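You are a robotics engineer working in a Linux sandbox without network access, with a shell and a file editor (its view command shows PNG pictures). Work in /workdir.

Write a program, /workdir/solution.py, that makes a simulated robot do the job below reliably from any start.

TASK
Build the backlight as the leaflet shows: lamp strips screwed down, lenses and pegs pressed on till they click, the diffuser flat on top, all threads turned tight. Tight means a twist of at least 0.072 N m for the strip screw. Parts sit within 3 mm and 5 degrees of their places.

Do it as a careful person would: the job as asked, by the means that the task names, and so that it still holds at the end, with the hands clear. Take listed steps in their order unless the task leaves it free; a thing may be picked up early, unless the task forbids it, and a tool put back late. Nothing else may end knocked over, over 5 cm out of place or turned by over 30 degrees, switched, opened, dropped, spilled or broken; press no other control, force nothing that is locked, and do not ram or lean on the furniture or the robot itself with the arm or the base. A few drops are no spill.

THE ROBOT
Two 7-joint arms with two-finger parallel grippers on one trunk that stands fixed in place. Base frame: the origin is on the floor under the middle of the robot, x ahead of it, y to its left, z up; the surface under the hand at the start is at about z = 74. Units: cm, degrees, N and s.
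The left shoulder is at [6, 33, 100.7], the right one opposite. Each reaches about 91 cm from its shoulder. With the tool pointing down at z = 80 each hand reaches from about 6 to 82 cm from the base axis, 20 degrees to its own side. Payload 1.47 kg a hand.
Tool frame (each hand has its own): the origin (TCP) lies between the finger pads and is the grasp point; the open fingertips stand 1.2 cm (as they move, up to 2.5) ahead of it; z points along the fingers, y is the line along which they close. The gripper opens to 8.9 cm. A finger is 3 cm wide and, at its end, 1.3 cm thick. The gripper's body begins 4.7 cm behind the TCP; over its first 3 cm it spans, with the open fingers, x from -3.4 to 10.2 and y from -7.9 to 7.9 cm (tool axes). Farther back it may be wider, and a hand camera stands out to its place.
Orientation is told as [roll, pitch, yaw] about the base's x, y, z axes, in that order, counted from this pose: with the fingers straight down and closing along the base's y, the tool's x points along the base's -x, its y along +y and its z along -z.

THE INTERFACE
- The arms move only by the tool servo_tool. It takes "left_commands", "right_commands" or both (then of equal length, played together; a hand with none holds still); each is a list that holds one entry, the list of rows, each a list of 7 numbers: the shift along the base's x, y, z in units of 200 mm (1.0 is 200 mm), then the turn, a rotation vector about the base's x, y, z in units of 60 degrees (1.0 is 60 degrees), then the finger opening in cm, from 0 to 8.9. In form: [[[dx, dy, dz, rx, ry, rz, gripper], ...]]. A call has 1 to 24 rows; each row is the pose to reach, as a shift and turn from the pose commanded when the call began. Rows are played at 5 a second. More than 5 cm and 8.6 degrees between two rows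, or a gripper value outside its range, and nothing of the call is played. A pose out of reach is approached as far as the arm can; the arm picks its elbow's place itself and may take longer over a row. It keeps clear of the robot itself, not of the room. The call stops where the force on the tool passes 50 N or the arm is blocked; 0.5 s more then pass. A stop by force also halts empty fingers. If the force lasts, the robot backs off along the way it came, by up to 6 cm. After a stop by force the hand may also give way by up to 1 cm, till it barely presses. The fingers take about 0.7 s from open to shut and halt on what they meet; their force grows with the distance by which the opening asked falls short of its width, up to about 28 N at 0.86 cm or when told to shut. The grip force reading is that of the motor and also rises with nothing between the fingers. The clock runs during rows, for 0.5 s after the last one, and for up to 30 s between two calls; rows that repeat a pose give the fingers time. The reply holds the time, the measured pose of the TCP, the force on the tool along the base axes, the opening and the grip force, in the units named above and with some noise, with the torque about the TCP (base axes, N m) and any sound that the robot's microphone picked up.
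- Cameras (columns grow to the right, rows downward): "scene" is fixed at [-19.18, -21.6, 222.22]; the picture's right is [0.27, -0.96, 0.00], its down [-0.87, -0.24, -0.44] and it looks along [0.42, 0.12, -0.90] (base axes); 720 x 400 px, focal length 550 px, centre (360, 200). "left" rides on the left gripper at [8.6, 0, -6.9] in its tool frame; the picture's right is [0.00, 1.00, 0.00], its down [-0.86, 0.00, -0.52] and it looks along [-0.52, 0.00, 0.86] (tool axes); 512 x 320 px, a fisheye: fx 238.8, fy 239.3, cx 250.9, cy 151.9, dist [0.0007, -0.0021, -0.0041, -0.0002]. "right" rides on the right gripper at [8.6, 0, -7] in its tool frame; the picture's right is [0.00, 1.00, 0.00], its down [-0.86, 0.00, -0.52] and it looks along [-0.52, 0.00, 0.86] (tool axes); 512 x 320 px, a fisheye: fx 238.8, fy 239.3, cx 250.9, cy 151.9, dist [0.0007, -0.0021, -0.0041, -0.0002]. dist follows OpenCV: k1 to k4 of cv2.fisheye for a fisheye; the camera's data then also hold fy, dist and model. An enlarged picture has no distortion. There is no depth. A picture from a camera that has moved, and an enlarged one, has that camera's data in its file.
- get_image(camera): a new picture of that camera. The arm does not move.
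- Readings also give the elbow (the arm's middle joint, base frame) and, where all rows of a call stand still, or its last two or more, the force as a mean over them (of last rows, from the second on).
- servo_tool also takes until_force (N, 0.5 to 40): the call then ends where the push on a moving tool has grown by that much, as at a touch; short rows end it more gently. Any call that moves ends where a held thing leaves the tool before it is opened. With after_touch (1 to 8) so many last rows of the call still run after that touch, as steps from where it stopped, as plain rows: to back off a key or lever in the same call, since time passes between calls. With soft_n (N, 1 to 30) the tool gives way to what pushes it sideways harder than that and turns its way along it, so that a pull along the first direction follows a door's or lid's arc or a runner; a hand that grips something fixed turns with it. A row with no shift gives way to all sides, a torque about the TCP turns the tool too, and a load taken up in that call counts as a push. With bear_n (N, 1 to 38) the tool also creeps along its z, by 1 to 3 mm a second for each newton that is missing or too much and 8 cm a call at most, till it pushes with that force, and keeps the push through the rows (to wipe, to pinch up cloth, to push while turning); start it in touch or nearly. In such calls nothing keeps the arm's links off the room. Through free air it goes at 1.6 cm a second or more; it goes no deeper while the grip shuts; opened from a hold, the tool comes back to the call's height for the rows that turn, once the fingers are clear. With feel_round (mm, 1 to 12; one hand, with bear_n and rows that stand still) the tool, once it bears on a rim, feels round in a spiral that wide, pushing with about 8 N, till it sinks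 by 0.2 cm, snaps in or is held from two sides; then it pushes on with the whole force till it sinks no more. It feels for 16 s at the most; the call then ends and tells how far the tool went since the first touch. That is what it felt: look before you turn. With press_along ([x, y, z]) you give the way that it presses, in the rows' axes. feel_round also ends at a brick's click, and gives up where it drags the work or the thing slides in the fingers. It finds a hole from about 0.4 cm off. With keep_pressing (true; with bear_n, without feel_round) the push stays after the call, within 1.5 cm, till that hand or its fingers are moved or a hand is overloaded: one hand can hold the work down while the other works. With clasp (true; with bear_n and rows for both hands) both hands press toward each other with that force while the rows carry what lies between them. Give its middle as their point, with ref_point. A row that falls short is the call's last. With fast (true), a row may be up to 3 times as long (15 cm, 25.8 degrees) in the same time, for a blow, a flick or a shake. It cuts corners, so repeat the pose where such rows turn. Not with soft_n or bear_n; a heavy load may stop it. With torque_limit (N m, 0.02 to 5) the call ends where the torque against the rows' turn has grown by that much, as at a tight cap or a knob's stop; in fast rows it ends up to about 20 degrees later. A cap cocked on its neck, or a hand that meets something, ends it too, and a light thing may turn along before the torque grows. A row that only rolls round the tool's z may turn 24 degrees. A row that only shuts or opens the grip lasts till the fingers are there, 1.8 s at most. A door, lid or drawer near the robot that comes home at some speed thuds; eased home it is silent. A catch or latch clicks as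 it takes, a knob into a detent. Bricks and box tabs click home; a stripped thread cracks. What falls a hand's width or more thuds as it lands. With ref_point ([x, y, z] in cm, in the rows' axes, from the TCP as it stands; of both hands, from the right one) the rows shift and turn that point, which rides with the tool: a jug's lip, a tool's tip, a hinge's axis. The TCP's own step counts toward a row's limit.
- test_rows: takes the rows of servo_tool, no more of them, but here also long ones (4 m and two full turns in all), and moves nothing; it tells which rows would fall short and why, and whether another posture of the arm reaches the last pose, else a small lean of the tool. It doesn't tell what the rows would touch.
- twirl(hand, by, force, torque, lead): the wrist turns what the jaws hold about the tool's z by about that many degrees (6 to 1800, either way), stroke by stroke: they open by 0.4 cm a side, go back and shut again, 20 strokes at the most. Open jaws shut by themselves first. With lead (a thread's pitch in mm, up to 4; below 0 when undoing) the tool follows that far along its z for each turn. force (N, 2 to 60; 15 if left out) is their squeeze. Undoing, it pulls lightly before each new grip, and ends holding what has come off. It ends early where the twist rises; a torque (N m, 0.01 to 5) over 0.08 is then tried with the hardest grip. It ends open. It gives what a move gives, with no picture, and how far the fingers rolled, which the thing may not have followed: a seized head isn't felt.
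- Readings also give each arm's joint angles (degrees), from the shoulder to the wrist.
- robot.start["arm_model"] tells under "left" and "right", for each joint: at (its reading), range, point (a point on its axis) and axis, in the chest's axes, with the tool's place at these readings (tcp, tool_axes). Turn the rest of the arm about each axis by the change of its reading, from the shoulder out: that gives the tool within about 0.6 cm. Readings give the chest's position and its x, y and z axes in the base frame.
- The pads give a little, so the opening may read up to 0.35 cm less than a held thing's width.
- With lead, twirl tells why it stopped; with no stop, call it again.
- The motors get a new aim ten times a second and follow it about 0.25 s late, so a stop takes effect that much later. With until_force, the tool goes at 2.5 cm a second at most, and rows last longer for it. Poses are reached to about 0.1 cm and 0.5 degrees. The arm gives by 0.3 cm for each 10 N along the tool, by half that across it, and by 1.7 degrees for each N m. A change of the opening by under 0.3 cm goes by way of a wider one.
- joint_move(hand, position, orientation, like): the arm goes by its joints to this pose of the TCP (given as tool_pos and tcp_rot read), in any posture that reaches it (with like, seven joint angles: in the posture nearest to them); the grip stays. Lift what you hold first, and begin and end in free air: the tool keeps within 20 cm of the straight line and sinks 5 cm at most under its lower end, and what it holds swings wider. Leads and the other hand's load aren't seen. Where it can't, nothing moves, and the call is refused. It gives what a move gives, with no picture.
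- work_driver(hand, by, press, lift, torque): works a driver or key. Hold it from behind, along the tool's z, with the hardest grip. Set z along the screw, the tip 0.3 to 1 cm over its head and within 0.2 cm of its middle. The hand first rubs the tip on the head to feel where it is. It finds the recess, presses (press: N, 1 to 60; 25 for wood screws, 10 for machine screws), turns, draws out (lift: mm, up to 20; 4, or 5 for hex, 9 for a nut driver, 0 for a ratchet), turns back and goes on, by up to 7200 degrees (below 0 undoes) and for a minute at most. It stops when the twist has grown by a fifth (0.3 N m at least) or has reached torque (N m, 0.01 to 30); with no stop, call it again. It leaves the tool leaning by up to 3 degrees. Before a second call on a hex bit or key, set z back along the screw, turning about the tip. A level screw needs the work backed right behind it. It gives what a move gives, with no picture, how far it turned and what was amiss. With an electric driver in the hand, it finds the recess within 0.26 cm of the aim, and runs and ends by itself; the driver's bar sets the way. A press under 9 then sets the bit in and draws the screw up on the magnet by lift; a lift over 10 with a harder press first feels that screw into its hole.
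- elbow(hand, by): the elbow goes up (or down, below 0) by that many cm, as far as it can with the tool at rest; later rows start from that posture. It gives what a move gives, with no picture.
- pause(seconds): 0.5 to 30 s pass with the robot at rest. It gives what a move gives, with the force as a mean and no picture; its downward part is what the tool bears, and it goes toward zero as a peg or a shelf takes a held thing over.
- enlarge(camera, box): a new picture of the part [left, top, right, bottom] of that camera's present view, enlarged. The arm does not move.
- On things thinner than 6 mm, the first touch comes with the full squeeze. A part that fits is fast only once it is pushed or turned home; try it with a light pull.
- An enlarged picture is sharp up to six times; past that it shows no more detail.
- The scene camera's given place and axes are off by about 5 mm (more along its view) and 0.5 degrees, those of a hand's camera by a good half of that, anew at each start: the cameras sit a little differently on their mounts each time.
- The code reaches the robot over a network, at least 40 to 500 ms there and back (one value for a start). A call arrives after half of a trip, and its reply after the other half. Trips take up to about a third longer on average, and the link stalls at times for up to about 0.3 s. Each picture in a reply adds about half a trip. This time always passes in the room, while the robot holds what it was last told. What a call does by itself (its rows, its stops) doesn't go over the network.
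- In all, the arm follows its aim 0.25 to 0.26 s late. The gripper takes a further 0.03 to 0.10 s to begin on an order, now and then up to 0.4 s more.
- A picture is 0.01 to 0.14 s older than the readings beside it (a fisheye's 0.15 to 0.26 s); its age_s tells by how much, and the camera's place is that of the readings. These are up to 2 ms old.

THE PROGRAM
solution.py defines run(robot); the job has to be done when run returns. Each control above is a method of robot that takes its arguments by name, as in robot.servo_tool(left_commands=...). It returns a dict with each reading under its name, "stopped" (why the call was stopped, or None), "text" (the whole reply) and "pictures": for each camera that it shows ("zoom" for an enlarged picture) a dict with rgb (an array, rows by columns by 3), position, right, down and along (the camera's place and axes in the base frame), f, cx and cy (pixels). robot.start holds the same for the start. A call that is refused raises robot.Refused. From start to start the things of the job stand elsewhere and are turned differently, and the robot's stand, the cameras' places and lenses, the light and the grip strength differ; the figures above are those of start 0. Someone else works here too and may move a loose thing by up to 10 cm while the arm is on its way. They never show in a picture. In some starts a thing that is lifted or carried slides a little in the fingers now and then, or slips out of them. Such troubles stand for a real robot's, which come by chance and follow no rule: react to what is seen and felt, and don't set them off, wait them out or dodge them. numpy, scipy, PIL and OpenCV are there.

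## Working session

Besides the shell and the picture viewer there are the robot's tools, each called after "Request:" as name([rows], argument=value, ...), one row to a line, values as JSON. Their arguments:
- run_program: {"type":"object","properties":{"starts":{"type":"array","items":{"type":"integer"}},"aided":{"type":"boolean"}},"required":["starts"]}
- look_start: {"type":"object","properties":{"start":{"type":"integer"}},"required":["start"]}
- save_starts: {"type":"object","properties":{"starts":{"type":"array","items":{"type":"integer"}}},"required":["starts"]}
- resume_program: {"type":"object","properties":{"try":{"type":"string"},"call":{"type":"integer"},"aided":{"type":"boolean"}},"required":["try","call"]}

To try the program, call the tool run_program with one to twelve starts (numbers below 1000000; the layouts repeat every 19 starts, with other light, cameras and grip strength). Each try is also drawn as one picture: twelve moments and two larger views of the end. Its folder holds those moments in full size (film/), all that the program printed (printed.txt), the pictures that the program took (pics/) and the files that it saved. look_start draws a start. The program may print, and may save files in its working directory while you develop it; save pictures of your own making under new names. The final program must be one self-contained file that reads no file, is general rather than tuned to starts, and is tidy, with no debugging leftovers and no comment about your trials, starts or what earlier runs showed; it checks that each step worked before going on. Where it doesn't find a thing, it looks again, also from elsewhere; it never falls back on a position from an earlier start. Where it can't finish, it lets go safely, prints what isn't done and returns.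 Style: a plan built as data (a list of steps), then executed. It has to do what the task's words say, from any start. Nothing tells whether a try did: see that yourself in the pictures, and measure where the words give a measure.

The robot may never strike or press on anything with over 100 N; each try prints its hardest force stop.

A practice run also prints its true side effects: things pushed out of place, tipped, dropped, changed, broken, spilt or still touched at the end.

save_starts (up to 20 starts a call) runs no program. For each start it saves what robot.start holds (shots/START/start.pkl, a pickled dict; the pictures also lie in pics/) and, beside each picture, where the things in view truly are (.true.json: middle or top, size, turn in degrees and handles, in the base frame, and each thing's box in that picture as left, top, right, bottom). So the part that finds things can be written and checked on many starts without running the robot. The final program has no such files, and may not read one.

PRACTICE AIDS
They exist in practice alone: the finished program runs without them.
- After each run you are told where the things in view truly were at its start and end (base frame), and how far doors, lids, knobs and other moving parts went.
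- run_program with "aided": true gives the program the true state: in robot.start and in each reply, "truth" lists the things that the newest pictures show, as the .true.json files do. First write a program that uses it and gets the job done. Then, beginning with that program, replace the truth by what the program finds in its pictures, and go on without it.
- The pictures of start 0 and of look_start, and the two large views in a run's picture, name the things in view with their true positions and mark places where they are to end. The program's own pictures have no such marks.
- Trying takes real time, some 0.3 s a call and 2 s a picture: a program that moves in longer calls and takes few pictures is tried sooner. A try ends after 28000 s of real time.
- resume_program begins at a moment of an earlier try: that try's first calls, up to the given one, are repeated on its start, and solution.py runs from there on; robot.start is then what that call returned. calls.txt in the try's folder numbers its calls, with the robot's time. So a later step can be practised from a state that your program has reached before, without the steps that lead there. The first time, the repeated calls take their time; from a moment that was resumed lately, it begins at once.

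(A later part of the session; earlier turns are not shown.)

```bash
cd /workdir; ls; ls runs | tail -5; wc -l src/final/*; cat build.sh; cat src/final/a_vision.py
```

```text
__pycache__
ba0.py
build.sh
dv.py
ed.py
kin.py
last.sh
lg.sh
lib0.py
meas.py
mont.py
off.py
pics
resume.sh
runs
shots
show.py
solution.py
src
start0
tmp
v.png
vlib.py
039_start5
039_start6
039_start7
039_start8
039_start9
   331 src/final/a_vision.py
   165 src/final/b_things.py
   264 src/final/c_arm.py
   310 src/final/d_job.py
   291 src/final/e_take.py
   602 src/final/f_steps.py
    50 src/final/g_run.py
    71 src/final/z_dev.py
  2084 total
#!/bin/bash
# build.sh dev [extra.py ...] | build.sh final
cd /workdir/src/final
if [ "$1" = final ]; then cat [a-g]_*.py | grep -v '#D$' > /workdir/solution.py
else shift; cat [a-g]_*.py z_dev.py > /workdir/solution.py; for f in "$@"; do cat /workdir/$f >> /workdir/solution.py; done; fi
cd /workdir && python3 -m py_compile solution.py && python3 -m pyflakes solution.py 2>/dev/null | head; wc -l solution.py
"""Builds the television backlight: strips, screws, lenses, pegs and diffuser.

Things are found by fitting their edges to the hand cameras' pictures. The job is a list of steps
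(see make_plan); each step checks its own result and is tried again after a mishap.
Lengths are in cm, angles in degrees and forces in N.
"""
from contextlib import suppress
from dataclasses import dataclass, field
from functools import cache
from heapq import heapify, heappop, heappush
from itertools import product

import cv2
import numpy as np
from scipy.optimize import least_squares, minimize
from scipy.spatial.transform import Rotation

X, Y, Z = np.eye(3)


class Mishap(Exception):
    """A step did not go as it should."""


class Stuck(Mishap):
    """The thing in the fingers holds fast."""


def check(condition, trouble):
    if not condition:
        raise Mishap(trouble)


# ---------------------------------------------------------------- geometry

def unit(v):
    return v / np.linalg.norm(v, axis=-1, keepdims=True)


def wrap(angle, near=0.0):
    """The same angle, within half a turn of `near`."""
    return near + (angle - near + 180) % 360 - 180


def heading(angle):
    angle = np.radians(angle)
    return np.stack([np.cos(angle), np.sin(angle), 0 * angle], axis=-1)


def bearing(v):
    return np.degrees(np.arctan2(v[1], v[0]))


def apart(a, b):
    """Distance as seen from above."""
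    return np.linalg.norm(np.asarray(a)[..., :2] - np.asarray(b)[..., :2], axis=-1)


def turn(vector):
    return Rotation.from_rotvec(vector, degrees=True).as_matrix()


class Frame:
    """A place and three axes (the columns of `axes`)."""

    def __init__(self, at=(0, 0, 0), axes=np.eye(3)):
        self.at, self.axes = np.array(at, float), axes

    def __call__(self, points):
        return self.at + np.asarray(points) @ self.axes.T

    def __matmul__(self, other):
        return Frame(self(other.at), self.axes @ other.axes)

    def local(self, points):
        return (np.asarray(points) - self.at) @ self.axes

    def inverse(self):
        return Frame(self.local([0, 0, 0]), self.axes.T)

    def moved(self, shift=(0, 0, 0), rotation=(0, 0, 0)):
        return Frame(self.at + shift, turn(rotation) @ self.axes)

    @property
    def yaw(self):
        return bearing(self.axes[:, 0])

    @property
    def tilt(self):
        return float(np.degrees(np.arccos(np.clip(self.axes[2, 2], -1, 1))))


# ---------------------------------------------------------------- shapes

class Shape:
    def likeness(self, view, frame):
        return view.match(self, frame)


class Drawing(Shape):
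    """Fixed edges: straight pieces, and level circles given as (x, y, z, radius)."""

    def __init__(self, lines=(), circles=(), pitch=0.5):
        points, tangents = [], []
        for a, b in np.array(lines, float):
            count = int(np.ceil(np.linalg.norm(b - a) / pitch))
            points += list(a + np.outer((np.arange(count) + 0.5) / count, b - a))
            tangents += [unit(b - a)] * count
        for *centre, radius in circles:
            points += [centre + radius * heading(a) for a in range(0, 360, 15)]
            tangents += [heading(a + 90) for a in range(0, 360, 15)]
        self.points, self.tangents = np.array(points), np.array(tangents)

    def edges(self, eye):
        return self.points, self.tangents


class Turned(Shape):
    """A body of revolution about z, given by its profile of (radius, height) from the bottom up."""

    def __init__(self, profile):
        self.r, self.h = np.array(profile, float).T

    def edges(self, eye, count=48):
        """Points and tangents of the rims and outlines that show from `eye`."""
        r, h, dr, dh = self.r, self.h, np.diff(self.r), np.diff(self.h)
        toward, distance = bearing(eye), apart(eye, [0, 0])
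        angles = np.arange(count) * 360 / count
        spokes = heading(toward + angles)
        limit = dh * r[:-1] + dr * (eye[2] - h[:-1])
        facing = np.outer(dh * distance, np.cos(np.radians(angles))) > limit[:, None]
        bends = abs(np.diff(np.degrees(np.arctan2(dh, dr))))
        points, tangents = [], []
        for i in range(1, len(r) - 1):
            smooth = 1 < bends[i - 1] < 40  # such a rim shows only as an outline
            shown = facing[i - 1] ^ facing[i] if smooth else facing[i - 1] | facing[i]
            shown &= np.arange(count) % round(r.max() / r[i]) == 0
            points += list(spokes[shown] * r[i] + Z * h[i])
            tangents += list(np.cross(Z, spokes[shown]))
        for i in np.flatnonzero(abs(limit) < abs(dh * distance)):
            graze = np.degrees(np.arccos(limit[i] / (dh[i] * distance)))
            foreshortened = np.hypot(dr[i], dh[i]) * distance / np.linalg.norm(eye)
            pieces = round(foreshortened * count / (2 * np.pi * r.max()))
            for spoke in heading(toward + graze), heading(toward - graze):
                for share in (np.arange(pieces) + 0.5) / max(pieces, 1):
                    points.append(spoke * (r[i] + share * dr[i]) + Z * (h[i] + share * dh[i]))
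                    tangents.append(unit(spoke * dr[i] + Z * dh[i]))
        points, tangents = np.array(points), np.array(tangents)
        rays = points + unit(eye - points) * np.linspace(0.03, 3, 60)[:, None, None]
        body = np.interp(rays[..., 2], h + np.arange(len(h)) * 1e-6, r, 0, 0)
        clear = (apart(rays, [0, 0]) > body - 0.02).all(axis=0) & (abs(tangents @ unit(eye)) < 0.9)
        return points[clear], tangents[clear]


class Rod(Turned):
    """A body of revolution about x."""

    SPINDLE = Frame(axes=turn(Y * 90))

    def edges(self, eye):
        return tuple(map(self.SPINDLE, super().edges(self.SPINDLE.local(eye))))


class Block:
    """A solid that reaches up to `top`, over these ranges of its frame's x and y."""

    def __init__(self, frame, x, y, top):
        self.top = frame @ Frame([np.mean(x), np.mean(y), top])
        self.half = np.array([np.ptp(x), np.ptp(y)]) / 2

    def is_under(self, point):
        return (abs(self.top.local(point)[:2]) < self.half).all()

    def gap(self, points):
        """How far these points are from it; below zero within it."""
        x, y, z = np.moveaxis(self.top.local(points), -1, 0)
        beyond = np.array([abs(x) - self.half[0], abs(y) - self.half[1], z])
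        return np.linalg.norm(beyond.clip(0), axis=0) + beyond.max(axis=0).clip(None, 0)


def walls(frame, x, y, thickness, top):
    sides = [((end, end + step), y) for end, step in zip(x, (thickness, -thickness))]
    sides += [(x, (end, end + step)) for end, step in zip(y, (thickness, -thickness))]
    return [Block(frame, *side, top) for side in sides]


def chain(corners, z):
    return [((*a, z), (*b, z)) for a, b in zip(corners, corners[1:])]


def rectangle(x, y, z):
    return chain([(x[0], y[0]), (x[1], y[0]), (x[1], y[1]), (x[0], y[1]), (x[0], y[0])], z)


def span(half):
    return -half, half


# ---------------------------------------------------------------- pictures

def sample(image, pixels):
    flat = np.reshape(pixels, (-1, pixels.shape[-2], 2)).astype(np.float32)
    values = cv2.remap(image, flat[..., 0], flat[..., 1], cv2.INTER_LINEAR)
    return values.reshape(*pixels.shape[:-1], -1)


class View:
    """A picture and its camera; `fix` (a shift and a turn) corrects how the camera is mounted."""

    FAINT = 0.03  # an edge with this contrast counts half

    def __init__(self, picture, fix=np.zeros(6)):
        self.picture, self.rgb, self.tensors = picture, picture["rgb"], {}
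        axes = np.c_[picture["right"], picture["down"], picture["along"]]
        self.camera = Frame(picture["position"], axes) @ Frame(fix[:3], turn(fix[3:]))

    def project(self, points):
        p, seen = self.picture, self.camera.local(points)
        if p.get("model") == "fisheye":
            off_axis = apart(seen, [0, 0]) + 1e-9
            angle = np.arctan2(off_axis, seen[..., 2])
            scale = angle * np.polyval([*p["dist"][::-1], 1], angle ** 2) / off_axis
            return seen[..., :2] * scale[..., None] * [p["f"], p["fy"]] + [p["cx"], p["cy"]]
        return seen[..., :2] / np.maximum(seen[..., 2:], 0.1) * p["f"] + [p["cx"], p["cy"]]

    def cast(self, pixels, z):
        """The points at height z that these pixels of an undistorted picture show."""
        p = self.picture
        flat = (np.asarray(pixels, float) - [p["cx"], p["cy"]]) / p["f"]
        rays = np.concatenate([flat, np.ones_like(flat[..., :1])], axis=-1) @ self.camera.axes.T
        return self.camera.at + rays * (z - self.camera.at[2]) / rays[..., 2:]

    def scale(self, point):
        """Pixels per cm at this point."""
        return self.picture["f"] / np.linalg.norm(point - self.camera.at)

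    def shows(self, points, margin=0):
        pixels, size = self.project(points), np.array(self.rgb.shape[1::-1])
        return ((pixels > margin) & (pixels < size - 1 - margin)).all(axis=-1)

    def colour(self, points):
        """The logarithms of red and of blue to green, and of green itself, at these points."""
        red, green, blue = np.log(np.median(sample(self.rgb, self.project(points)), axis=0) + 10)
        return np.array([red - green, blue - green, green])

    def from_above(self, centre, size, grain):
        """The square round `centre` as a camera at the same place would see it, looking down."""
        eye, count = self.camera.at, int(size / grain)
        cx, cy = (count - 1) / 2 + (eye - centre)[:2] * [1, -1] / grain
        flat = View(dict(rgb=None, position=eye, right=X, down=-Y, along=-Z,
                         f=(eye[2] - centre[2]) / grain, cx=cx, cy=cy))
        ground = flat.cast(np.mgrid[:count, :count].T, centre[2])
        blur = max(0.3, 0.4 * grain * self.scale(centre))
        flat.rgb = sample(cv2.GaussianBlur(self.rgb, (0, 0), blur), self.project(ground))
        return flat

    def tensor(self, blur):
        """For each pixel: the edge's doubled direction (two numbers) and its squared contrast."""
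        if blur not in self.tensors:
            shade = cv2.GaussianBlur(np.log(self.rgb.astype(np.float32) + 20), (0, 0), blur)
            gx, gy = (cv2.Sobel(shade, -1, *d) * (0.31 * blur) for d in ((1, 0), (0, 1)))
            parts = gx * gx - gy * gy, 2 * gx * gy, gx * gx + gy * gy
            self.tensors[blur] = np.dstack([part.mean(axis=2) for part in parts]).astype("f")
        return self.tensors[blur]

    def trace(self, points, tangents):
        """Where these edges lie in the picture, and the doubled directions of their normals."""
        pixels = self.project(points)
        dx, dy = unit(self.project(points + 0.01 * tangents) - pixels).T
        return pixels, np.c_[dy * dy - dx * dx, -2 * dx * dy]

    def contrast(self, points, tangents, blur):
        """How strong an edge the picture has along each of these edges."""
        pixels, normals = self.trace(points, tangents)
        found = sample(self.tensor(blur), pixels)
        return np.sqrt(np.abs(found[:, 2] + (found[:, :2] * normals).sum(axis=1)) / 2)

    def match(self, shape, frame):
        """From 0 (chance) to 1: how well the picture's edges run along those of the shape."""
        points, tangents = shape.edges(frame.local(self.camera.at))
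        shown = self.shows(frame(points))
        if shown.mean() < 0.3:
            return 0.0
        pixels, normals = self.trace(frame(points[shown]), tangents[shown] @ frame.axes.T)
        found = sample(self.tensor(1.5), pixels)
        return np.mean((found[:, :2] * normals).sum(axis=1) / (found[:, 2] + self.FAINT ** 2))


def search(view, shape, postures, centre, size, grain, least):
    """Where in the square round `centre` the shape may be: (match, frame), the best first."""
    outlines = [shape.edges(Frame(centre, axes).local(view.camera.at)) for axes in postures]
    reach = int(max(np.linalg.norm(points, axis=1).max() for points, _ in outlines) / grain) + 4
    flat = view.from_above(centre, size + 2 * reach * grain, grain)
    tensor = flat.tensor(1.0)
    directions = tensor[..., :2] / (tensor[..., 2:] + np.float32(View.FAINT ** 2))
    maps = []
    for axes, (points, tangents) in zip(postures, outlines):
        pixels, normals = flat.trace(centre + points @ axes.T, tangents @ axes.T)
        columns, rows = np.rint(pixels - flat.project(centre) + reach).astype(int).T
        stencil = np.zeros((2 * reach + 1, 2 * reach + 1, 2), np.float32)
        np.add.at(stencil, (rows.clip(0, 2 * reach), columns.clip(0, 2 * reach)), normals)
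        maps.append(cv2.matchTemplate(directions, stencil / len(points), cv2.TM_CCORR))
    best, which = np.max(maps, axis=0), np.argmax(maps, axis=0)
    peaks = np.argwhere((best >= cv2.dilate(best, np.ones((7, 7)))) & (best > least))
    found = [(best[row, column],
              Frame(flat.cast([column + reach, row + reach], centre[2]),
                    postures[which[row, column]])) for row, column in peaks]
    return sorted(found, key=lambda item: -item[0])


def refine(views, shape, frame, shifts=(X, Y), turns=(), blurs=(4.0, 2.0, 1.2)):
    """Moves the frame along `shifts` and about `turns` till the shape's edges fit the views."""
    for blur in blurs:
        outlines = [shape.edges(frame.local(view.camera.at)) for view in views]
        step = blur / min(view.scale(frame.at) for view in views)
        lever = np.radians(np.linalg.norm(outlines[0][0], axis=1).max())
        basis = step * np.array([[*s, 0, 0, 0] for s in shifts]
                                + [[0, 0, 0, *(t / lever)] for t in turns])

        def misfit(amounts):
            trial = frame.moved(*np.split(amounts @ basis, 2))
            edges = [view.contrast(trial(points), tangents @ trial.axes.T, blur)
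                     for view, (points, tangents) in zip(views, outlines)]
            return 1e-3 * amounts @ amounts - np.mean([np.log(e + 0.03).mean() for e in edges])

        simplex = np.vstack([np.zeros(len(basis)), 0.7 * np.eye(len(basis))])
        options = dict(initial_simplex=simplex, xatol=0.04, fatol=1.0)
        best = minimize(misfit, simplex[0], method="Nelder-Mead", options=options).x
        frame = frame.moved(*np.split(best @ basis, 2))
    return frame
```

```bash
cd /workdir; cat src/final/b_things.py src/final/c_arm.py
```

```text
# ---------------------------------------------------------------- the things of the job

# The pan's frame lies on the middle of its floor; x runs toward the strips' connectors.
PAN_HALF, PAN_WALL = (18.05, 11.3), 1.3
PAN_FLOOR = 0.88  # above the table
PAN_RIM, PAN_GUIDES = 2.32, 3.2  # above the floor
LANES = (4.5, -4.5)
LEDS = (-10.0, -3.6, 3.6, 10.0)
PINS = (-13.2, 12.0)
PEG_HOLES = (-12.5, -4.5, 4.5, 12.5)
PAN_HOLES = [(0, y, 0) for y in LANES] + [(x, 0, 0) for x in PEG_HOLES]
STRIP_WIDTH, STRIP_TOP, LED_TOP = 1.8, 0.2, 0.46
STRIP_SPANS = span(14.5), span(STRIP_WIDTH / 2)
CONNECTOR, CONNECTOR_WIDTH = Frame([13.75, 0, 0.12]), 1.5  # where fingertips take it
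DIFFUSER_HALF, DIFFUSER_THICKNESS = (17.45, 10.7), 0.2


def rim_piece(x, y):
    """The top of the pan's wall at one corner, up to the notches in the sides next to it."""
    outer, inner = PAN_HALF, np.subtract(PAN_HALF, PAN_WALL)
    corners = [(2.5, inner[1]), inner, (inner[0], 2.5), (outer[0], 2.5), outer, (2.5, outer[1])]
    return chain(np.multiply(corners + corners[:1] * (y < 0), [x, y]).tolist(), PAN_RIM)


PAN = Drawing([line for x in (1, -1) for y in (1, -1) for line in rim_piece(x, y)])
HOLE = Drawing(circles=[(0, 0, 0, 0.25)])
MIDDLE_HOLES = Drawing(circles=[(x, 0, 0, 0.25) for x in PEG_HOLES[1:3]])
LED = Drawing(circles=[(0, 0, 0, 0.36)])


class Strip(Drawing):
    """It is green, but for the pale connector at the end toward x."""

    def likeness(self, view, frame):
        ends = [frame(X * end + 0.3 * heading(np.arange(0, 360, 30))) for end in span(13.75)]
        tail, head = (view.colour(end)[0] for end in ends)
        return view.match(self, frame) - 0.4 * np.clip(tail - head, 0, 0.4)


class Plate(Drawing):
    """It is blank, unlike the pan, which has much the same outline."""

    def likeness(self, view, frame):
        inside = frame(np.mgrid[-15:15:40j, -9:9:40j, :1].reshape(3, -1).T)
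        busy = sample(view.tensor(1.5), view.project(inside))[:, 2] > (2 * View.FAINT) ** 2
        return view.match(self, frame) - 3 * busy.mean()


# The frames of a strip and of the diffuser lie on the middles of their upper faces.
STRIP = Strip(rectangle(*STRIP_SPANS, 0), [(x, 0, 0, 0.25) for x in (0, *PINS)]
              + [(x, 0, LED_TOP - STRIP_TOP, 0.36) for x in LEDS])
DIFFUSER = Plate(rectangle(*map(span, DIFFUSER_HALF), 0))


class Screwdriver(Rod):
    """Its frame lies in its handle; x runs toward its tip. The handle's ends are orange."""

    def likeness(self, view, frame):
        ends = [frame(X * end + 0.5 * heading(np.arange(0, 360, 30))) for end in (2.3, -5.9)]
        redness = min(view.colour(end)[0] for end in ends)
        return view.match(self, frame) - 3 * max(0, 0.25 - redness)


DRIVER_WIDTH, DRIVER_TIP = 3.2, Frame(X * 13.7)
DRIVER = Screwdriver([(0, -6.9), (0.9, -6.8), (1.45, -6.2), (1.65, -5.3), (1.6, -1.5), (1.3, 1),
                      (1.35, 3), (1, 3.6), (0.29, 3.6), (0.29, 12.6), (0.08, 13.7), (0, 13.7)])
# Its shaft, the shaft's end and the blades at its tip, as the camera of the hand sees them.
BIT = Drawing([line for side in (Y, -Y) for line in [(0.29 * side, 0.29 * side - 3 * Z)] + 4 * [
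    (0.25 * side + [0.15, 0, -1.15], 0.06 * side + [0.28, 0, -1.15]),
    (0.27 * side + 0.03 * X, 0.06 * side + 0.05 * X),
    (0.05 * side + 0.08 * X, 0.01 * side + 0.27 * X)]], pitch=0.15)

# The strips come on a mat with a rim, two rails and a holder; a tray of cables lies beyond it.
# The mat's frame lies on the table under its middle; x runs away from the robot.
MAT_SPANS, TRAY_SPANS = (span(16), span(11.35)), ((19.8, 45), (-20.2, 11.9))
RAILS = [((x - 0.45, x + 0.45), (4.4, 10.65), 1.6) for x in span(7.07)]
HOLDER = (2.45, 13.8), (-4.5, 2.55), 1.4
HOLDER_HOLES = [(x, y, 1.4) for x in (4, 8, 12.5) for y in (-3, 1)]
CRADLE = Frame([-3.6, -8.25, 1.8])  # where the screwdriver lies
DRIVER_ROOM = [((-10.3, 0.2), (-9.4, -7.6), 2.9), ((-9.5, -0.4), (-10.1, -6.9), 3.6),
               ((-9.6, -2.4), (-10.6, -6.4), 1.3), ((0, 10.4), (-8.9, -8.1), 2.4)]
CABLES = (21.8, 45), (-19.5, 11), 1.0
TABLE_SPANS = (-20.3, 50), (-130, 15.5)
MAT = Drawing(rectangle(span(15.9), span(11.2), 0.6) + rectangle(*HOLDER),
              [(*hole, 0.25) for hole in HOLDER_HOLES])


def mat_surfaces(mat):
    """What parts may lie on, on the mat and near it."""
    return [Block(mat, *block) for block in (HOLDER, *RAILS)] + [
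        block for spans in (MAT_SPANS, TRAY_SPANS)
        for block in (Block(mat, *spans, 0.4), *walls(mat, *spans, 0.5, 0.8))]


def mat_clutter(mat, point):
    """The screwdriver, the cables, and the leaflet's slope, as near to the point as it may be."""
    leaflet = mat @ Frame(X * max(19, mat.local(point)[0] + 2.5), turn(Y * -55))
    blocks = [Block(mat, *block) for block in (*DRIVER_ROOM, CABLES)]
    return [*blocks, Block(leaflet, (0, 40), (-75, -21.5), 0)]


def spun(first, last, step):
    return [turn(Z * angle) for angle in np.arange(first, last, step)]


UPRIGHT, INVERTED = [np.eye(3)], [turn(X * 180)]
LEANING = [axes @ turn(Y * 20) for axes in spun(0, 360, 45)]


class Part(Turned):
    """A sort of small part. Its frame lies on its axis, in the middle of its widest piece."""

    def __init__(self, name, profile, tint, brightness, bite, mark, mark_z, seat_z, rest=90):
        r, h = np.array(profile).T
        body = h[r == r.max()]
        super().__init__(np.c_[r, h - body.mean()])
        self.name, self.radius, self.foot = name, r.max(), body.mean()
        self.half_body, self.foot_width = np.ptp(body) / 2, 2 * r[h < 0.3].max()
        self.tint, self.brightness = tint, brightness  # log of red and of blue to green; green
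        self.bite = bite  # how far the fingertips reach past the frame
        self.mark, self.mark_z = mark, mark_z  # what shows where it goes, and how high in the pan
        self.seat_z = seat_z + self.foot  # the height of its frame in the pan when it is home
        self.lying = [axes @ turn(Y * rest) for axes in spun(0, 360, 20)]

    def depth(self, frame):
        """How far its lowest point lies under its frame."""
        tilt = np.radians(frame.tilt)
        return (self.r * np.sin(tilt) - self.h * np.cos(tilt)).max()

    def block(self, frame):
        """The room that it takes."""
        length = np.ptp(self.h) if not is_standing(frame) else 0
        half = span(max(self.radius, 0.7 * length))
        return Block(Frame(frame.at), half, half, self.depth(frame @ Frame(axes=INVERTED[0])))

    def likeness(self, view, frame):
        """The match of the edges, less what is wrong with the colour."""
        spots = self.radius * np.linspace(0.3, 0.85, 36)[:, None] * heading(np.arange(36) * 50)
        colour, (low, high) = view.colour(frame(spots)), np.log(np.add(self.brightness, 10))
        wrong = apart(colour, self.tint) + max(0, low - colour[2], colour[2] - high)
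        return view.match(self, frame) - 3 * max(0, wrong - 0.13)


LENS = Part("lens", [(0, 0), (0.4, 0), (0.88, 0), (0.88, 0.68), (0.745, 0.86), (0, 0.86)],
            tint=(-0.09, 0.0), brightness=(70, 255), bite=0.08,
            mark=LED, mark_z=LED_TOP, seat_z=STRIP_TOP)
PEG = Part("peg", [(0, 0), (0.25, 0), (0.25, 0.6), (0.65, 0.6), (0.65, 1.5), (0.29, 1.5),
                   (0.07, 2.8), (0, 2.8)],
           tint=(0.11, -0.39), brightness=(50, 255), bite=0.25,
           mark=HOLE, mark_z=0, seat_z=-0.6)
SCREW = Part("screw", [(0, 0), (0.15, 0), (0.2, 0.04), (0.235, 0.12), (0.235, 0.65), (0.44, 0.65),
                       (0.44, 1.0), (0.41, 1.06), (0.35, 1.1), (0.28, 1.1), (0, 1.1)],
             tint=(-0.02, 0.02), brightness=(0, 75), bite=0.22,
             mark=HOLE, mark_z=STRIP_TOP, seat_z=STRIP_TOP - 0.65, rest=69)


def is_upright(frame):
    return frame.tilt < 40


def is_standing(frame):
    """Upright or upside down."""
    return abs(frame.tilt - 90) > 50


# ---------------------------------------------------------------- an arm

OPEN = 8.9
FINGER_HALF_WIDTH = 1.6
FLIP = np.diag([1.0, -1.0, -1.0])


def tip_length(opening):
    """How far the fingertips stand ahead of the TCP."""
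    return 5.5 * np.sqrt(1 - ((opening - 1.8) / 11) ** 2) - 3.0


@cache
def hand_points(width, play):
    """Points on the hand, in the tool's frame, as its fingers shut on a thing of this width."""
    across = np.linspace(*span(FINGER_HALF_WIDTH), 22)
    outline = [(x, up) for x in across for up in (0, 1)]
    outline += [(x, up) for x in span(FINGER_HALF_WIDTH) for up in np.r_[0.15:1.8:0.15, 2:7:0.5]]
    fingers = [(x, side * y / 2, tip_length(2) - up) for x, up in outline for side in (-1, 1)
               for y in np.linspace(width, width + play + (1.5 if up < 1 else 2.6), 4)]
    body = [(x, y, -4.3) for x in (-3.6, 0, 3.6) for y in np.linspace(-8.8, 8.8, 13)]
    camera = [(11.2, y, z) for y in (-3, 0, 3) for z in (-4.5, -9)]
    wrist = [5 * heading(angle) - Z * z for angle in range(0, 360, 30) for z in (10, 15, 20)]
    return np.array(fingers + body + camera + wrist)


def downward(at, yaw):
    """The tool pointing down, with its camera on the side toward `yaw`."""
    return Frame(at, turn(Z * yaw) @ FLIP)


def lies_flat(pose):
    return abs(pose[3]) > 30


class Arm:
    """Moves one arm. A pose is x, y, z, roll, pitch and a yaw that counts the wrist's windings."""

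    WRIST_RANGE = 155  # either way, with the tool pointing down

    def __init__(self, robot, side):
        self.robot, self.side, self.sign = robot, side, 1 if side == "left" else -1
        self.shoulder = np.array([6.0, 33.0 * self.sign, 100.7])
        self.fix = np.zeros(6)  # the correction of its camera's mounting
        self.grip = OPEN
        self.load = self.held = None  # the shape in the fingers, and its frame in the tool's
        self.lean = 0  # the tool's lean at which that thing can be set down
        self.clicked = False
        self.read(robot.start)
        self.eye = View(robot.get_image(camera=side)["pictures"][side])
        self.eye.camera = self.tool.inverse() @ self.eye.camera

    def read(self, reply):
        self.reply = reply  #D
        at, angles, self.joints, self.opening, self.force = (
            reply[f"{self.side}_{name}"]
            for name in ("tool_pos", "tcp_rot", "joint angles", "opening", "contact_force"))
        turned = Rotation.from_euler("xyz", angles, degrees=True).as_matrix()
        self.tool = Frame(at, turned @ np.diag([-1.0, 1.0, -1.0]))
        self.pose = self.pose_of(self.tool, self.sign * self.joints[6])
        self.clicked |= "heard: snap" in reply["text"]

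    def outward(self, point):
        return bearing(point - self.shoulder)

    def pose_of(self, tool, winding=None):
        """The wrist is wound least with the tool down, but far round with the hand lying flat."""
        pose = np.r_[tool.at, Rotation.from_matrix(tool.axes @ FLIP).as_euler("xyz", degrees=True)]
        if winding is None:
            winding = 170 * self.sign * lies_flat(pose)
        return np.r_[pose[:5], wrap(pose[5], self.outward(tool.at) + winding)]

    def margin(self, *points):
        """By how much the worst of these points lies within the reach of the upright tool."""
        distance = apart(points, self.shoulder)
        return min(distance.min() - 23, 71 - distance.max())

    def slack(self, tool):
        """How much farther out the wrist could go."""
        return 71 - apart(tool(Z * -20), self.shoulder)

    def within(self, point, nearest, farthest):
        """The point, moved into this range of distances from the shoulder."""
        distance = apart(point, self.shoulder)
        return point + heading(self.outward(point)) * (np.clip(distance, nearest, farthest) - distance)

    def can_face(self, tool):
        winding = wrap(tool.yaw - self.outward(tool.at))
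        return abs(winding) < self.WRIST_RANGE and not lies_flat(self.pose_of(tool))

    def rows(self, poses, grips=None):
        turns = Rotation.from_euler("xyz", np.array(poses)[:, 3:], degrees=True)
        turns = turns * Rotation.from_euler("xyz", self.pose[3:], degrees=True).inv()
        shifts = np.array(poses)[:, :3] - self.pose[:3]
        grips = grips or [self.grip] * len(poses)
        rows = np.c_[shifts / 20, turns.as_rotvec(degrees=True) / 60, grips]
        return {f"{self.side}_commands": [rows.tolist()]}

    def servo(self, poses, grips=None, **options):
        """Plays one call; tells whether it ended at the force or the torque that was asked."""
        try:
            reply = self.robot.servo_tool(**self.rows(poses, grips), **options)
        except self.robot.Refused as refusal:
            raise Mishap(f"the {self.side} arm's move was refused: {refusal}")
        self.read(reply)
        self.say(options) if options or reply["stopped"] or "heard" in reply["text"] else None  #D
        dropped = "left the tool" in reply["text"]
        self.check_load(dropped)
        if dropped:  # the robot tells late of a loss that is known already
            return self.servo(poses, grips, **options)
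        expected = "feel_round" in options and "it sank" in reply["text"]
        check(not reply["stopped"] or "asked" in reply["stopped"] or expected, reply["stopped"])
        return bool(reply["stopped"])

    def follow(self, stops, step=4.5, swing=8.0, rest=1, **options):
        """Goes through these poses; tells whether it ended early, as `options` ask."""
        while True:
            poses = [self.pose]
            for stop in stops:
                change = stop - poses[-1]
                count = max(0.5, np.linalg.norm(change[:3]) / step, abs(change[3:]).sum() / swing)
                poses += list(np.linspace(poses[-1], stop, int(np.ceil(count)) + 1)[1:])
            poses = poses[1:] + poses[-1:] * rest
            batch, stops = (poses, []) if len(poses) <= 24 else (poses[:20], poses[20:len(poses) - rest])
            if self.servo(batch, **options):
                return True
            miss = batch[-1] - self.pose
            log("   SHORT", self.pose, batch[-1], np.array(self.joints), [l for l in self.reply["text"].split("\n") if "hand" in l]) if np.linalg.norm(miss[:3]) > 2 or abs(wrap(miss[3:])).max() > 20 else None  #D
            check(np.linalg.norm(miss[:3]) < 2 and abs(wrap(miss[3:])).max() < 20,
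                  f"the {self.side} arm fell short")
            if not stops:
                return False

    def move(self, *tools, **options):
        return self.follow([self.pose_of(tool) for tool in tools], **options)

    def shift(self, vector, **options):
        return self.follow([self.pose + np.r_[vector, 0, 0, 0]], **options)

    @property
    def overhang(self):
        """How far a held screwdriver stands out beyond the fingertips."""
        return max(0, (self.held @ DRIVER_TIP).at[2] - tip_length(2)) if self.load is DRIVER else 0

    def route(self, tool, height):
        """Up to `height` at least, across with little lean and wide of the shoulder, and down."""
        height += self.overhang
        end = self.pose_of(tool)
        start, over = self.pose.copy(), end.copy()
        top = max(start[2], end[2], height)
        start[2], over[2] = np.clip([start[2] + 6, end[2] + 6], height, top)
        start[:3] -= heading(self.outward(start[:3])) * max(0, 3 - self.slack(self.tool))
        first, last = (np.r_[self.within(p[:3], 25, 70), p[3], np.clip(p[4], -20, 1), p[5]]
                       for p in (start, over))
        nearest = min(32, apart([first, last], self.shoulder).mean())
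        middle = (first + last) / 2
        middle[:3] = self.within(np.r_[middle[:2], top], nearest, 70)
        stops = [start, first, middle, last, over, end]
        return [a for a, b in zip(stops, stops[1:]) if (a != b).any()] + [end]

    def raise_elbow(self):
        """The elbow drifts down as the hand goes to and fro, and the wrist loses range by that."""
        if abs(self.joints[4]) > 35 and self.tool.tilt > 155:
            was = self.joints  #D
            with suppress(self.robot.Refused):
                self.read(self.robot.elbow(hand=self.side, by=30))
            log("   elbow", self.side, np.array(was), np.array(self.joints))  #D

    def travel(self, tool, height, grip=None):
        self.grip = self.grip if grip is None else grip
        self.raise_elbow()
        self.follow(self.route(tool, height), step=3 if self.load else 4.5, rest=2)
        self.raise_elbow()

    def reaches(self, *tools):
        """Asks the robot whether the arm can go to the first pose and on through the others."""
        stops = [self.pose, *self.route(tools[0], 0), *map(self.pose_of, tools[1:])]
        poses = [pose for a, b in zip(stops, stops[1:]) for pose in np.linspace(a, b, 4)[1:]]
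        reply = self.robot.test_rows(**self.rows(poses))
        log("   REFUSED", self.side, self.pose, self.reply[self.side + "_joint angles"], stops[-1], reply["text"][:400].replace("\n", "|")) if "would fall short" in reply["text"] else None  #D
        return "would fall short" not in reply["text"]

    def settle(self, tool, within=0.05):
        """Creeps onto the pose, since the joints stick a little."""
        for _ in range(6):
            miss = self.pose_of(tool) - self.pose
            if np.linalg.norm(miss * [1, 1, 1, 0.05, 0.05, 0.1]) < within:
                break
            self.follow([self.pose + 0.6 * miss], rest=0)
        log("   settled", _, self.pose_of(tool) - self.pose)  #D
        check(np.linalg.norm(tool.at - self.tool.at) < 0.25, f"the {self.side} arm is held up")

    def point(self, tip, target):
        """Creeps till `tip`, which is given in the tool's frame, is at the target."""
        for _ in range(10):
            miss = target - self.tool(tip)
            if np.linalg.norm(miss) < 0.07:
                break
            self.shift(0.6 * miss, rest=0)
        log("   pointed", _, target - self.tool(tip))  #D

    def set_grip(self, opening):
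        self.grip = opening
        self.servo([self.pose] * 3)

    def grasp(self, shape, frame, *widths):
        """Shuts on the thing at `frame`, which the fingers then centre; it may have these widths."""
        self.held = self.tool.inverse() @ frame
        self.held.at[1] *= abs(self.held.at[1]) > 0.3
        self.set_grip(max(0, min(widths) - 1.2))
        log("   grasp", self.opening, np.array(widths), self.held.at)  #D
        slack = 0.4 if shape in (STRIP, DRIVER) else min(0.2, min(widths) / 2)
        if not min(widths) - slack < self.opening < max(widths) + slack:
            self.release(max(widths) + 1.0)
            raise Mishap("the fingers did not shut on the thing as they should")
        self.load = shape

    def lift(self):
        if self.shift(Z * 3, step=1.0, until_force=4.5):
            self.release(self.opening + 1.0)
            raise Stuck("it does not come loose")

    def revolve(self, point, angle, step, **options):
        """Turns the tool about the plumb line through the point; tells whether it ended early."""
        pivot, angles = Frame(point), np.linspace(0, angle, int(np.ceil(abs(angle) / step)) + 1)
        return self.move(*[pivot.moved(rotation=Z * angle) @ pivot.inverse() @ self.tool
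                           for angle in angles[1:]], **options)

    def check_load(self, dropped=False):
        if self.load and (dropped or self.opening < self.grip + 0.1):
            self.load = None
            raise Mishap(f"the {self.side} hand lost what it held")

    def release(self, opening):
        self.load = None
        self.set_grip(opening)

    def zoom(self, point, size):
        """An enlarged picture of about `size` cm round the point."""
        point = self.tool.local(point)
        middle, half = self.eye.project(point), max(16, size * self.eye.scale(point) / 2)
        limits = np.tile(self.eye.rgb.shape[1::-1], 2)
        box = np.rint(np.r_[middle - half, middle + half].clip(0, limits)).astype(int)
        check((box[2:] - box[:2]).min() > 10, "the place to look at is out of sight")
        reply = self.robot.enlarge(camera=self.side, box=box.tolist())
        return View(reply["pictures"]["zoom"], self.fix)

    def peer(self, point, distance):
        """Brings the camera straight over the point, with the wrist at a comfortable place."""
        def effort(yaw):
            wrist = point - 11 * heading(yaw)
            return (max(0, abs(apart(wrist, self.shoulder) - 47) - 9) + max(0, 30 - wrist[0])
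                    + abs(yaw - self.pose[5]) / 60)

        yaw = min(self.outward(point) + np.arange(-120, 121, 15), key=effort)
        axes = turn(Z * yaw) @ turn(Y * -19) @ FLIP
        tool = Frame(point + Z * distance - axes @ self.eye.camera.at, axes)
        self.travel(tool, 0, None if self.load else OPEN)

    def park(self):
        spot = self.shoulder + [24, 22 * self.sign, 0]
        self.travel(downward(spot, self.outward(spot)), 0)
```

```bash
cd /workdir; cat src/final/d_job.py
```

```text
# ---------------------------------------------------------------- the workplace

SURE = 0.68  # a likeness above this is seldom a mistake


@dataclass
class Sighting:
    shape: object
    frame: Frame
    likeness: float
    blocked: list = field(default_factory=list)  # where the fingertips were kept from going
    refused: set = field(default_factory=set)  # the postures in which an arm does not reach it


def sight(view, shape, frame, size, least, postures=UPRIGHT):
    """The shape's frame in the square round where it is expected, or None."""
    grain = 1.6 / view.scale(frame.at)
    found = search(view, shape, [axes @ frame.axes for axes in postures], frame.at, size, grain, 0.2)
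    fits = [refine([view], shape, guess, turns=[Z] * (len(postures) > 1), blurs=(2.0, 1.2))
            for _, guess in found[:3]]
    best = max(fits, key=lambda fit: view.match(shape, fit), default=None)
    note("sight", [view], shape, best, frame) if size != 2.4 else None  #D
    return best if best and view.match(shape, best) > least else None


def with_slope(views, shape, frame):
    """The frame of a long thing, with its height and slope refined if that fits clearly better."""
    fits = [frame] + [refine(views, shape, frame, (X, Y, Z), [frame.axes[:, 1], Z], blurs)
                      for blurs in ((2.0, 1.2), (4.0, 2.0, 1.2))]
    return max(fits, key=lambda fit: views[-1].match(shape, fit) + 0.05 * (fit is frame))


def fit_part(views, part, frame):
    """Refines a part's frame, either way round; leaning or upside down only if that fits better."""
    first, last = (unit(view.camera.at - frame.at) for view in (views[0], views[-1]))
    shifts = (X, Y, Z) if first @ last < 0.92 else (X, Y)
    fits = []
    for guess in frame, frame @ Frame(axes=INVERTED[0]):
        if is_standing(guess):
            plumb = Frame(guess.at, (UPRIGHT if is_upright(guess) else INVERTED)[0])
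            fits.append(refine(views, part, plumb, shifts))
        if is_upright(guess):
            fits.append(refine(views, part, guess, shifts, (X, Y), (6.0, 3.0, 1.5)))
        if not is_standing(guess):
            turns = [Z, unit(np.cross(Z, guess.axes[:, 2]))]
            fits += [refine(views, part, guess, shifts, turns[:n + 1]) for n in range(len(views))]
    log("      fits", [(round(fit.tilt), round(np.mean([view.match(part, fit) for view in views]), 2).item()) for fit in fits]) if len(views) > 1 else None  #D

    def merit(fit):
        plain = len(views) > 1 and fit.tilt > 170 and part is not PEG  # this shows from the side
        return np.mean([view.match(part, fit) for view in views]) - doubt(fit) * (not plain)

    return max(fits, key=merit)


def doubt(frame):
    """By how much a part must fit better in this posture than upright."""
    return np.interp(frame.tilt, [0, 1, 7, 40, 140, 180], [0, 1, 0.08, 0.05, 0.05, 0.11])


def identify(view, part, ground):
    """The frame of such a part near this point of the ground, however it lies, or None."""
    fits = []
    for postures in UPRIGHT, LEANING, part.lying:
        middle = ground + Z * part.depth(Frame(axes=postures[0]))
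        fits += [fit_part([view], part, guess)
                 for _, guess in search(view, part, postures, middle, 3, 0.035, 0.3)[:1]]
    best = max(fits, key=lambda fit: part.likeness(view, fit) - doubt(fit), default=None)
    note("identify", [view], part, best)  #D
    return best if best and part.likeness(view, best) > 0.55 else None


def crossing(views, points):
    """Where the lines of sight through these points meet; if nearly parallel, at the first point."""
    across = [np.eye(3) - np.outer(ray, ray)
              for ray in (unit(point - view.camera.at) for view, point in zip(views, points))]
    across[0] += 0.015 * np.eye(3)
    return np.linalg.solve(sum(across), sum(a @ point for a, point in zip(across, points)))


class Bench:
    """Knows where things are, and finds them."""

    def __init__(self, robot):
        self.robot = robot
        self.left, self.right = self.arms = Arm(robot, "left"), Arm(robot, "right")
        self.active = None
        self.table = 74.0
        self.pan = self.mat = self.cradle = None
        self.fumbles = []  # where the fingers failed to grip a long thing
        self.trouble = None  # where the last mishap happened
        self.wanted = {STRIP: len(LANES), SCREW: len(LANES), LENS: len(LANES) * len(LEDS),
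                       PEG: len(PEG_HOLES)}
        self.fitted = []  # shapes, with their places in the pan
        self.sightings, self.mistaken, self.surveys = [], [], 0

    @property
    def clear_height(self):
        """The height of the TCP at which the fingers and their load pass over everything."""
        return self.table + 8.0

    def use(self, arm):
        """Sends the other arm aside, if that one was at work; with a load it stays over the table."""
        other = self.other(arm)
        if self.active is not arm and other.load:
            aside = np.r_[self.pan(X * -31 * other.sign)[:2], self.clear_height + other.overhang]
            other.travel(Frame(aside, other.tool.axes), self.clear_height)
        elif self.active is not arm:
            other.park()
        self.active = arm
        return arm

    def arm_for(self, *points):
        """The arm that reaches these points best; the one at work, if it does so easily."""
        return max(self.arms, key=lambda arm: min(arm.margin(*points), 5) + (arm is self.active))

    def look_down(self, point, distance):
        """Brings the camera of an empty hand straight over the point; gives that arm."""
        arm = self.arm_for(point)
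        arm = self.use(self.other(arm) if arm.load else arm)
        arm.peer(point, distance)
        return arm

    def other(self, arm):
        return self.left if arm is self.right else self.right

    def locate(self, shape, postures, first, height):
        """The frame of a large thing that lies at about this height over the table.

        After a mishap it is looked for in the pan and where that was; then from over `first`, and
        then all over the table.
        """
        lookouts = sorted(([x, y] for x in (36, 52) for y in range(-60, 61, 20)),
                          key=lambda spot: apart(spot, first))
        loose = shape not in (PAN, MAT)
        dropped = loose and self.trouble is not None
        for spot in ([self.pan.at, self.trouble] if dropped else []) + [first, *lookouts]:
            spot = np.r_[spot[:2], self.table]
            view = self.look_down(spot, 37).zoom(spot, 48)
            hits = [frame for _, frame in search(view, shape, postures, spot + Z * height, 30, 0.2, 0.25)
                    if not (shape is STRIP and self.is_laid(frame))]
            fits = [refine([view], shape, frame, turns=[Z], blurs=(2.0, 1.2))
                    for frame in sorted(hits[:150], key=lambda hit: -shape.likeness(view, hit))[:6]]
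            best = max(fits, key=lambda fit: shape.likeness(view, fit), default=None)
            if best and loose:
                best = with_slope([view], shape, best)
            note("locate", [view], shape, best)  #D
            if best and shape.likeness(view, best) > 0.55:
                return best
        raise Mishap("it was not found")

    def marks(self):
        """The round things that show in the pan: fitted parts, and the holes that are still open."""
        parts = [(*(place + Z * shape.half_body), shape.radius)
                 for shape, place in self.fitted if shape is not STRIP]
        holes = [(*hole, 0.25) for hole in PAN_HOLES if all(apart(hole, part) > 1 for part in parts)]
        marks = Drawing(circles=parts + holes)
        marks.name = "PAN_MARKS"  #D
        return marks

    def find_pan(self):
        """Finds the pan's rim in a wide view, then the marks on its floor in a close one."""
        pan = self.locate(PAN, spun(-135, -44, 2), self.pan.at if self.pan else (42, -14), PAN_FLOOR)
        view = self.active.zoom(pan.at, 28)
        self.pan = sight(view, self.marks(), pan, 4, 0.4, spun(-1, 1.1, 0.5)) or pan
        return view

    def find_mat(self):
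        """Without it, what is in the fingers' way there has to be found by touch."""
        with suppress(Mishap):
            self.mat = self.locate(MAT, spun(-20, 21, 2), self.pan([-32, 2, 0]), 0)

    def feel_floor(self):
        """Takes the heights from a touch on the pan's floor."""
        arm = self.use(self.arm_for(self.pan.at))
        arm.travel(downward(self.pan.at + Z * 4.5, arm.outward(self.pan.at)), self.clear_height, 0)
        check(arm.shift(Z * -4, step=0.2, until_force=3), "the pan's floor was not felt")
        floor = arm.tool.at[2] - tip_length(arm.opening)
        log("floor", floor)  #D
        arm.shift(Z * 5)
        self.table, self.pan.at[2] = floor - PAN_FLOOR, floor

    def calibrate(self, arm):
        """Corrects the mounting of the arm's camera by the pan's holes, seen from several sides."""
        self.use(arm)
        seen = []
        for along, height, side in (-4, 18, 0), (-1, 9, 0), (-6, 9, 100), (-11, 9, 0), (-6, 9, -100):
            middle = self.pan([along, 0, 0])
            arm.travel(downward(middle + Z * height, arm.outward(middle) + side), 0, OPEN)
            view = arm.zoom(middle, 17)
            for hole in PAN_HOLES:
                if view.shows(self.pan(hole), margin=30):
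                    found = sight(view, HOLE, Frame(self.pan(hole)), 2.4, 0.6)
                    seen += [(view, hole, view.project(found.at))] if found else []
        check(len(seen) >= 12, f"the {arm.side} camera saw too few of the pan's holes")

        def pan_of(x):
            return self.pan.moved([x[6], x[7], 0], Z * x[8])

        def misfits(x):
            errors = [(View(view.picture, x[:6]).project(pan_of(x)(hole)) - pixel)
                      / view.scale(self.pan(hole)) / 0.02 for view, hole, pixel in seen]
            return np.r_[np.ravel(errors), x[:6] / 0.4]

        fit = least_squares(misfits, least_squares(misfits, np.zeros(9)).x, loss="cauchy")
        log("calibrated", arm.side, len(seen), fit.x, np.sort(abs(fit.fun))[[len(fit.fun) // 2, -5, -1]] * 0.02)  #D
        check(np.median(abs(fit.fun)) < 2, f"the {arm.side} camera's pictures disagree")
        arm.fix, self.pan = fit.x[:6], pan_of(fit.x)

    def surfaces(self):
        spans = [span(half) for half in PAN_HALF]
        pan = [Block(self.pan, *spans, 0), *walls(self.pan, *spans, PAN_WALL, PAN_RIM)]
        return pan + (mat_surfaces(self.mat) if self.mat else [])

    def ground(self, point):
        """How high a thing stands there."""
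        tops = [block.top.at[2] for block in self.surfaces() if block.is_under(point)]
        return max(tops, default=self.table)

    def obstacles(self, point, foot):
        """What stands round the thing at this point and rises above its foot."""
        blocks = self.surfaces() + walls(self.pan, *map(span, PAN_HALF), 0.5, PAN_GUIDES)
        blocks += [s.shape.block(s.frame) for s in self.sightings
                   if s.likeness > SURE and apart(s.frame.at, point) > 0.8]
        for shape, place in self.fitted:
            frame = self.pan @ Frame(place)
            blocks.append(Block(frame, *STRIP_SPANS, 0) if shape is STRIP else shape.block(frame))
        blocks += mat_clutter(self.mat, point) if self.mat else []
        return [block for block in blocks if block.top.at[2] > foot + 0.15
                and block.gap(point) < 4 + 6 * (block.top.at[2] - foot)]

    def is_laid(self, strip):
        """Whether it runs along a strip that is fitted."""
        across = self.pan.local(strip([X * 5, X * -5]))[:, 1]
        return self.in_pan(strip.at) and any(
            shape is STRIP and abs(across - place[1]).max() < 1.2 for shape, place in self.fitted)

    def is_fitted(self, part, point):
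        return any(shape is part and apart(point, self.pan(place)) < 0.8
                   for shape, place in self.fitted)

    def is_known(self, shape, point):
        return self.is_fitted(shape, point) or any(
            s.shape is shape and apart(s.frame.at, point) < 1.3 for s in self.sightings + self.mistaken)

    def distrust(self, point):
        """Bolts beside the table and the holder's holes look like screws."""
        if not self.mat:
            return 0
        on_table = Block(self.mat, *TABLE_SPANS, 0).is_under(point)
        return 0.2 * (apart(self.mat(HOLDER_HOLES), point).min() < 0.6) if on_table else 1

    def scan(self, spot, any_posture=True):
        """Looks for loose parts round a spot of the table, in four enlarged pictures."""
        spot = np.r_[spot[:2], self.table]
        arm = self.look_down(spot, 32)
        for tile in [spot + [x, y, 0] for x in (-6.7, 6.7) for y in (-6.7, 6.7)]:
            view = arm.zoom(tile, 18)
            for part in filter(self.wanted.get, (SCREW, LENS, PEG)):
                middle = tile + Z * (0.3 + part.foot)
                postures = UPRIGHT + (INVERTED + part.lying) * any_posture
                hits = search(view, part, postures, middle, 15, part.radius / 11, 0.45)
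                for _, frame in sorted(hits, key=lambda hit: -part.likeness(view, hit[1]))[:8]:
                    if not self.is_known(part, frame.at) and part.likeness(view, frame) > 0.3:
                        self.note_sighting(view, part, frame)

    def note_sighting(self, view, part, frame):
        middle = view.cast(view.project(frame.at), self.ground(frame.at) + part.depth(frame))
        turns = [] if is_standing(frame) else [Z]
        frame = refine([view], part, Frame(middle, frame.axes), turns=turns, blurs=[1.5])
        likeness = part.likeness(view, frame) - doubt(frame) - self.distrust(frame.at)
        note("scan", [view], part, frame) if likeness > 0.5 else None  #D
        if likeness > 0.5:
            self.sightings.append(Sighting(part, frame, likeness))

    def survey(self):
        """Scans the table till all parts are seen; the next time from other places, and harder."""
        shift = [(0, 0), (-4, 8), (3, -8)][self.surveys % 3]
        self.surveys += 1
        self.sightings, self.mistaken = [], []
        for x, beside in (33, 16), (33, 40), (59, 40), (59, 16), (59, -8), (33, -8), (33, -32), (59, -32):
            self.scan(np.add([x, self.pan.at[1] + beside], shift), self.surveys > 1)
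            sure = [s.shape for s in self.sightings if s.likeness > SURE]
            if all(sure.count(part) >= self.wanted[part] for part in (SCREW, LENS, PEG)):
                break
        report(self)  #D

    def next_sighting(self, shape):
        """Of the likeliest sightings: one in the pan, where it is in the way, or the leftmost."""
        def likeliest():
            ranked = sorted((s for s in self.sightings if s.shape is shape), key=lambda s: -s.likeness)
            return [s for s in ranked[:self.wanted[shape]] if s.likeness > ranked[0].likeness - 0.3]

        if not likeliest():
            self.survey()
        check(likeliest(), "no loose one was found")
        return max(likeliest(), key=lambda s: (self.in_pan(s.frame.at), s.frame.at[1]))

    def in_pan(self, point):
        return bool((abs(self.pan.local(point)[:2]) < PAN_HALF).all())

    def forget(self, sighting):
        self.sightings = [s for s in self.sightings if s.shape is not sighting.shape
                          or apart(s.frame.at, sighting.frame.at) > 1.3]

    def give_up(self, sighting):
        """It is not looked for there again, till the next survey."""
        self.forget(sighting)
        self.mistaken.append(sighting)
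```

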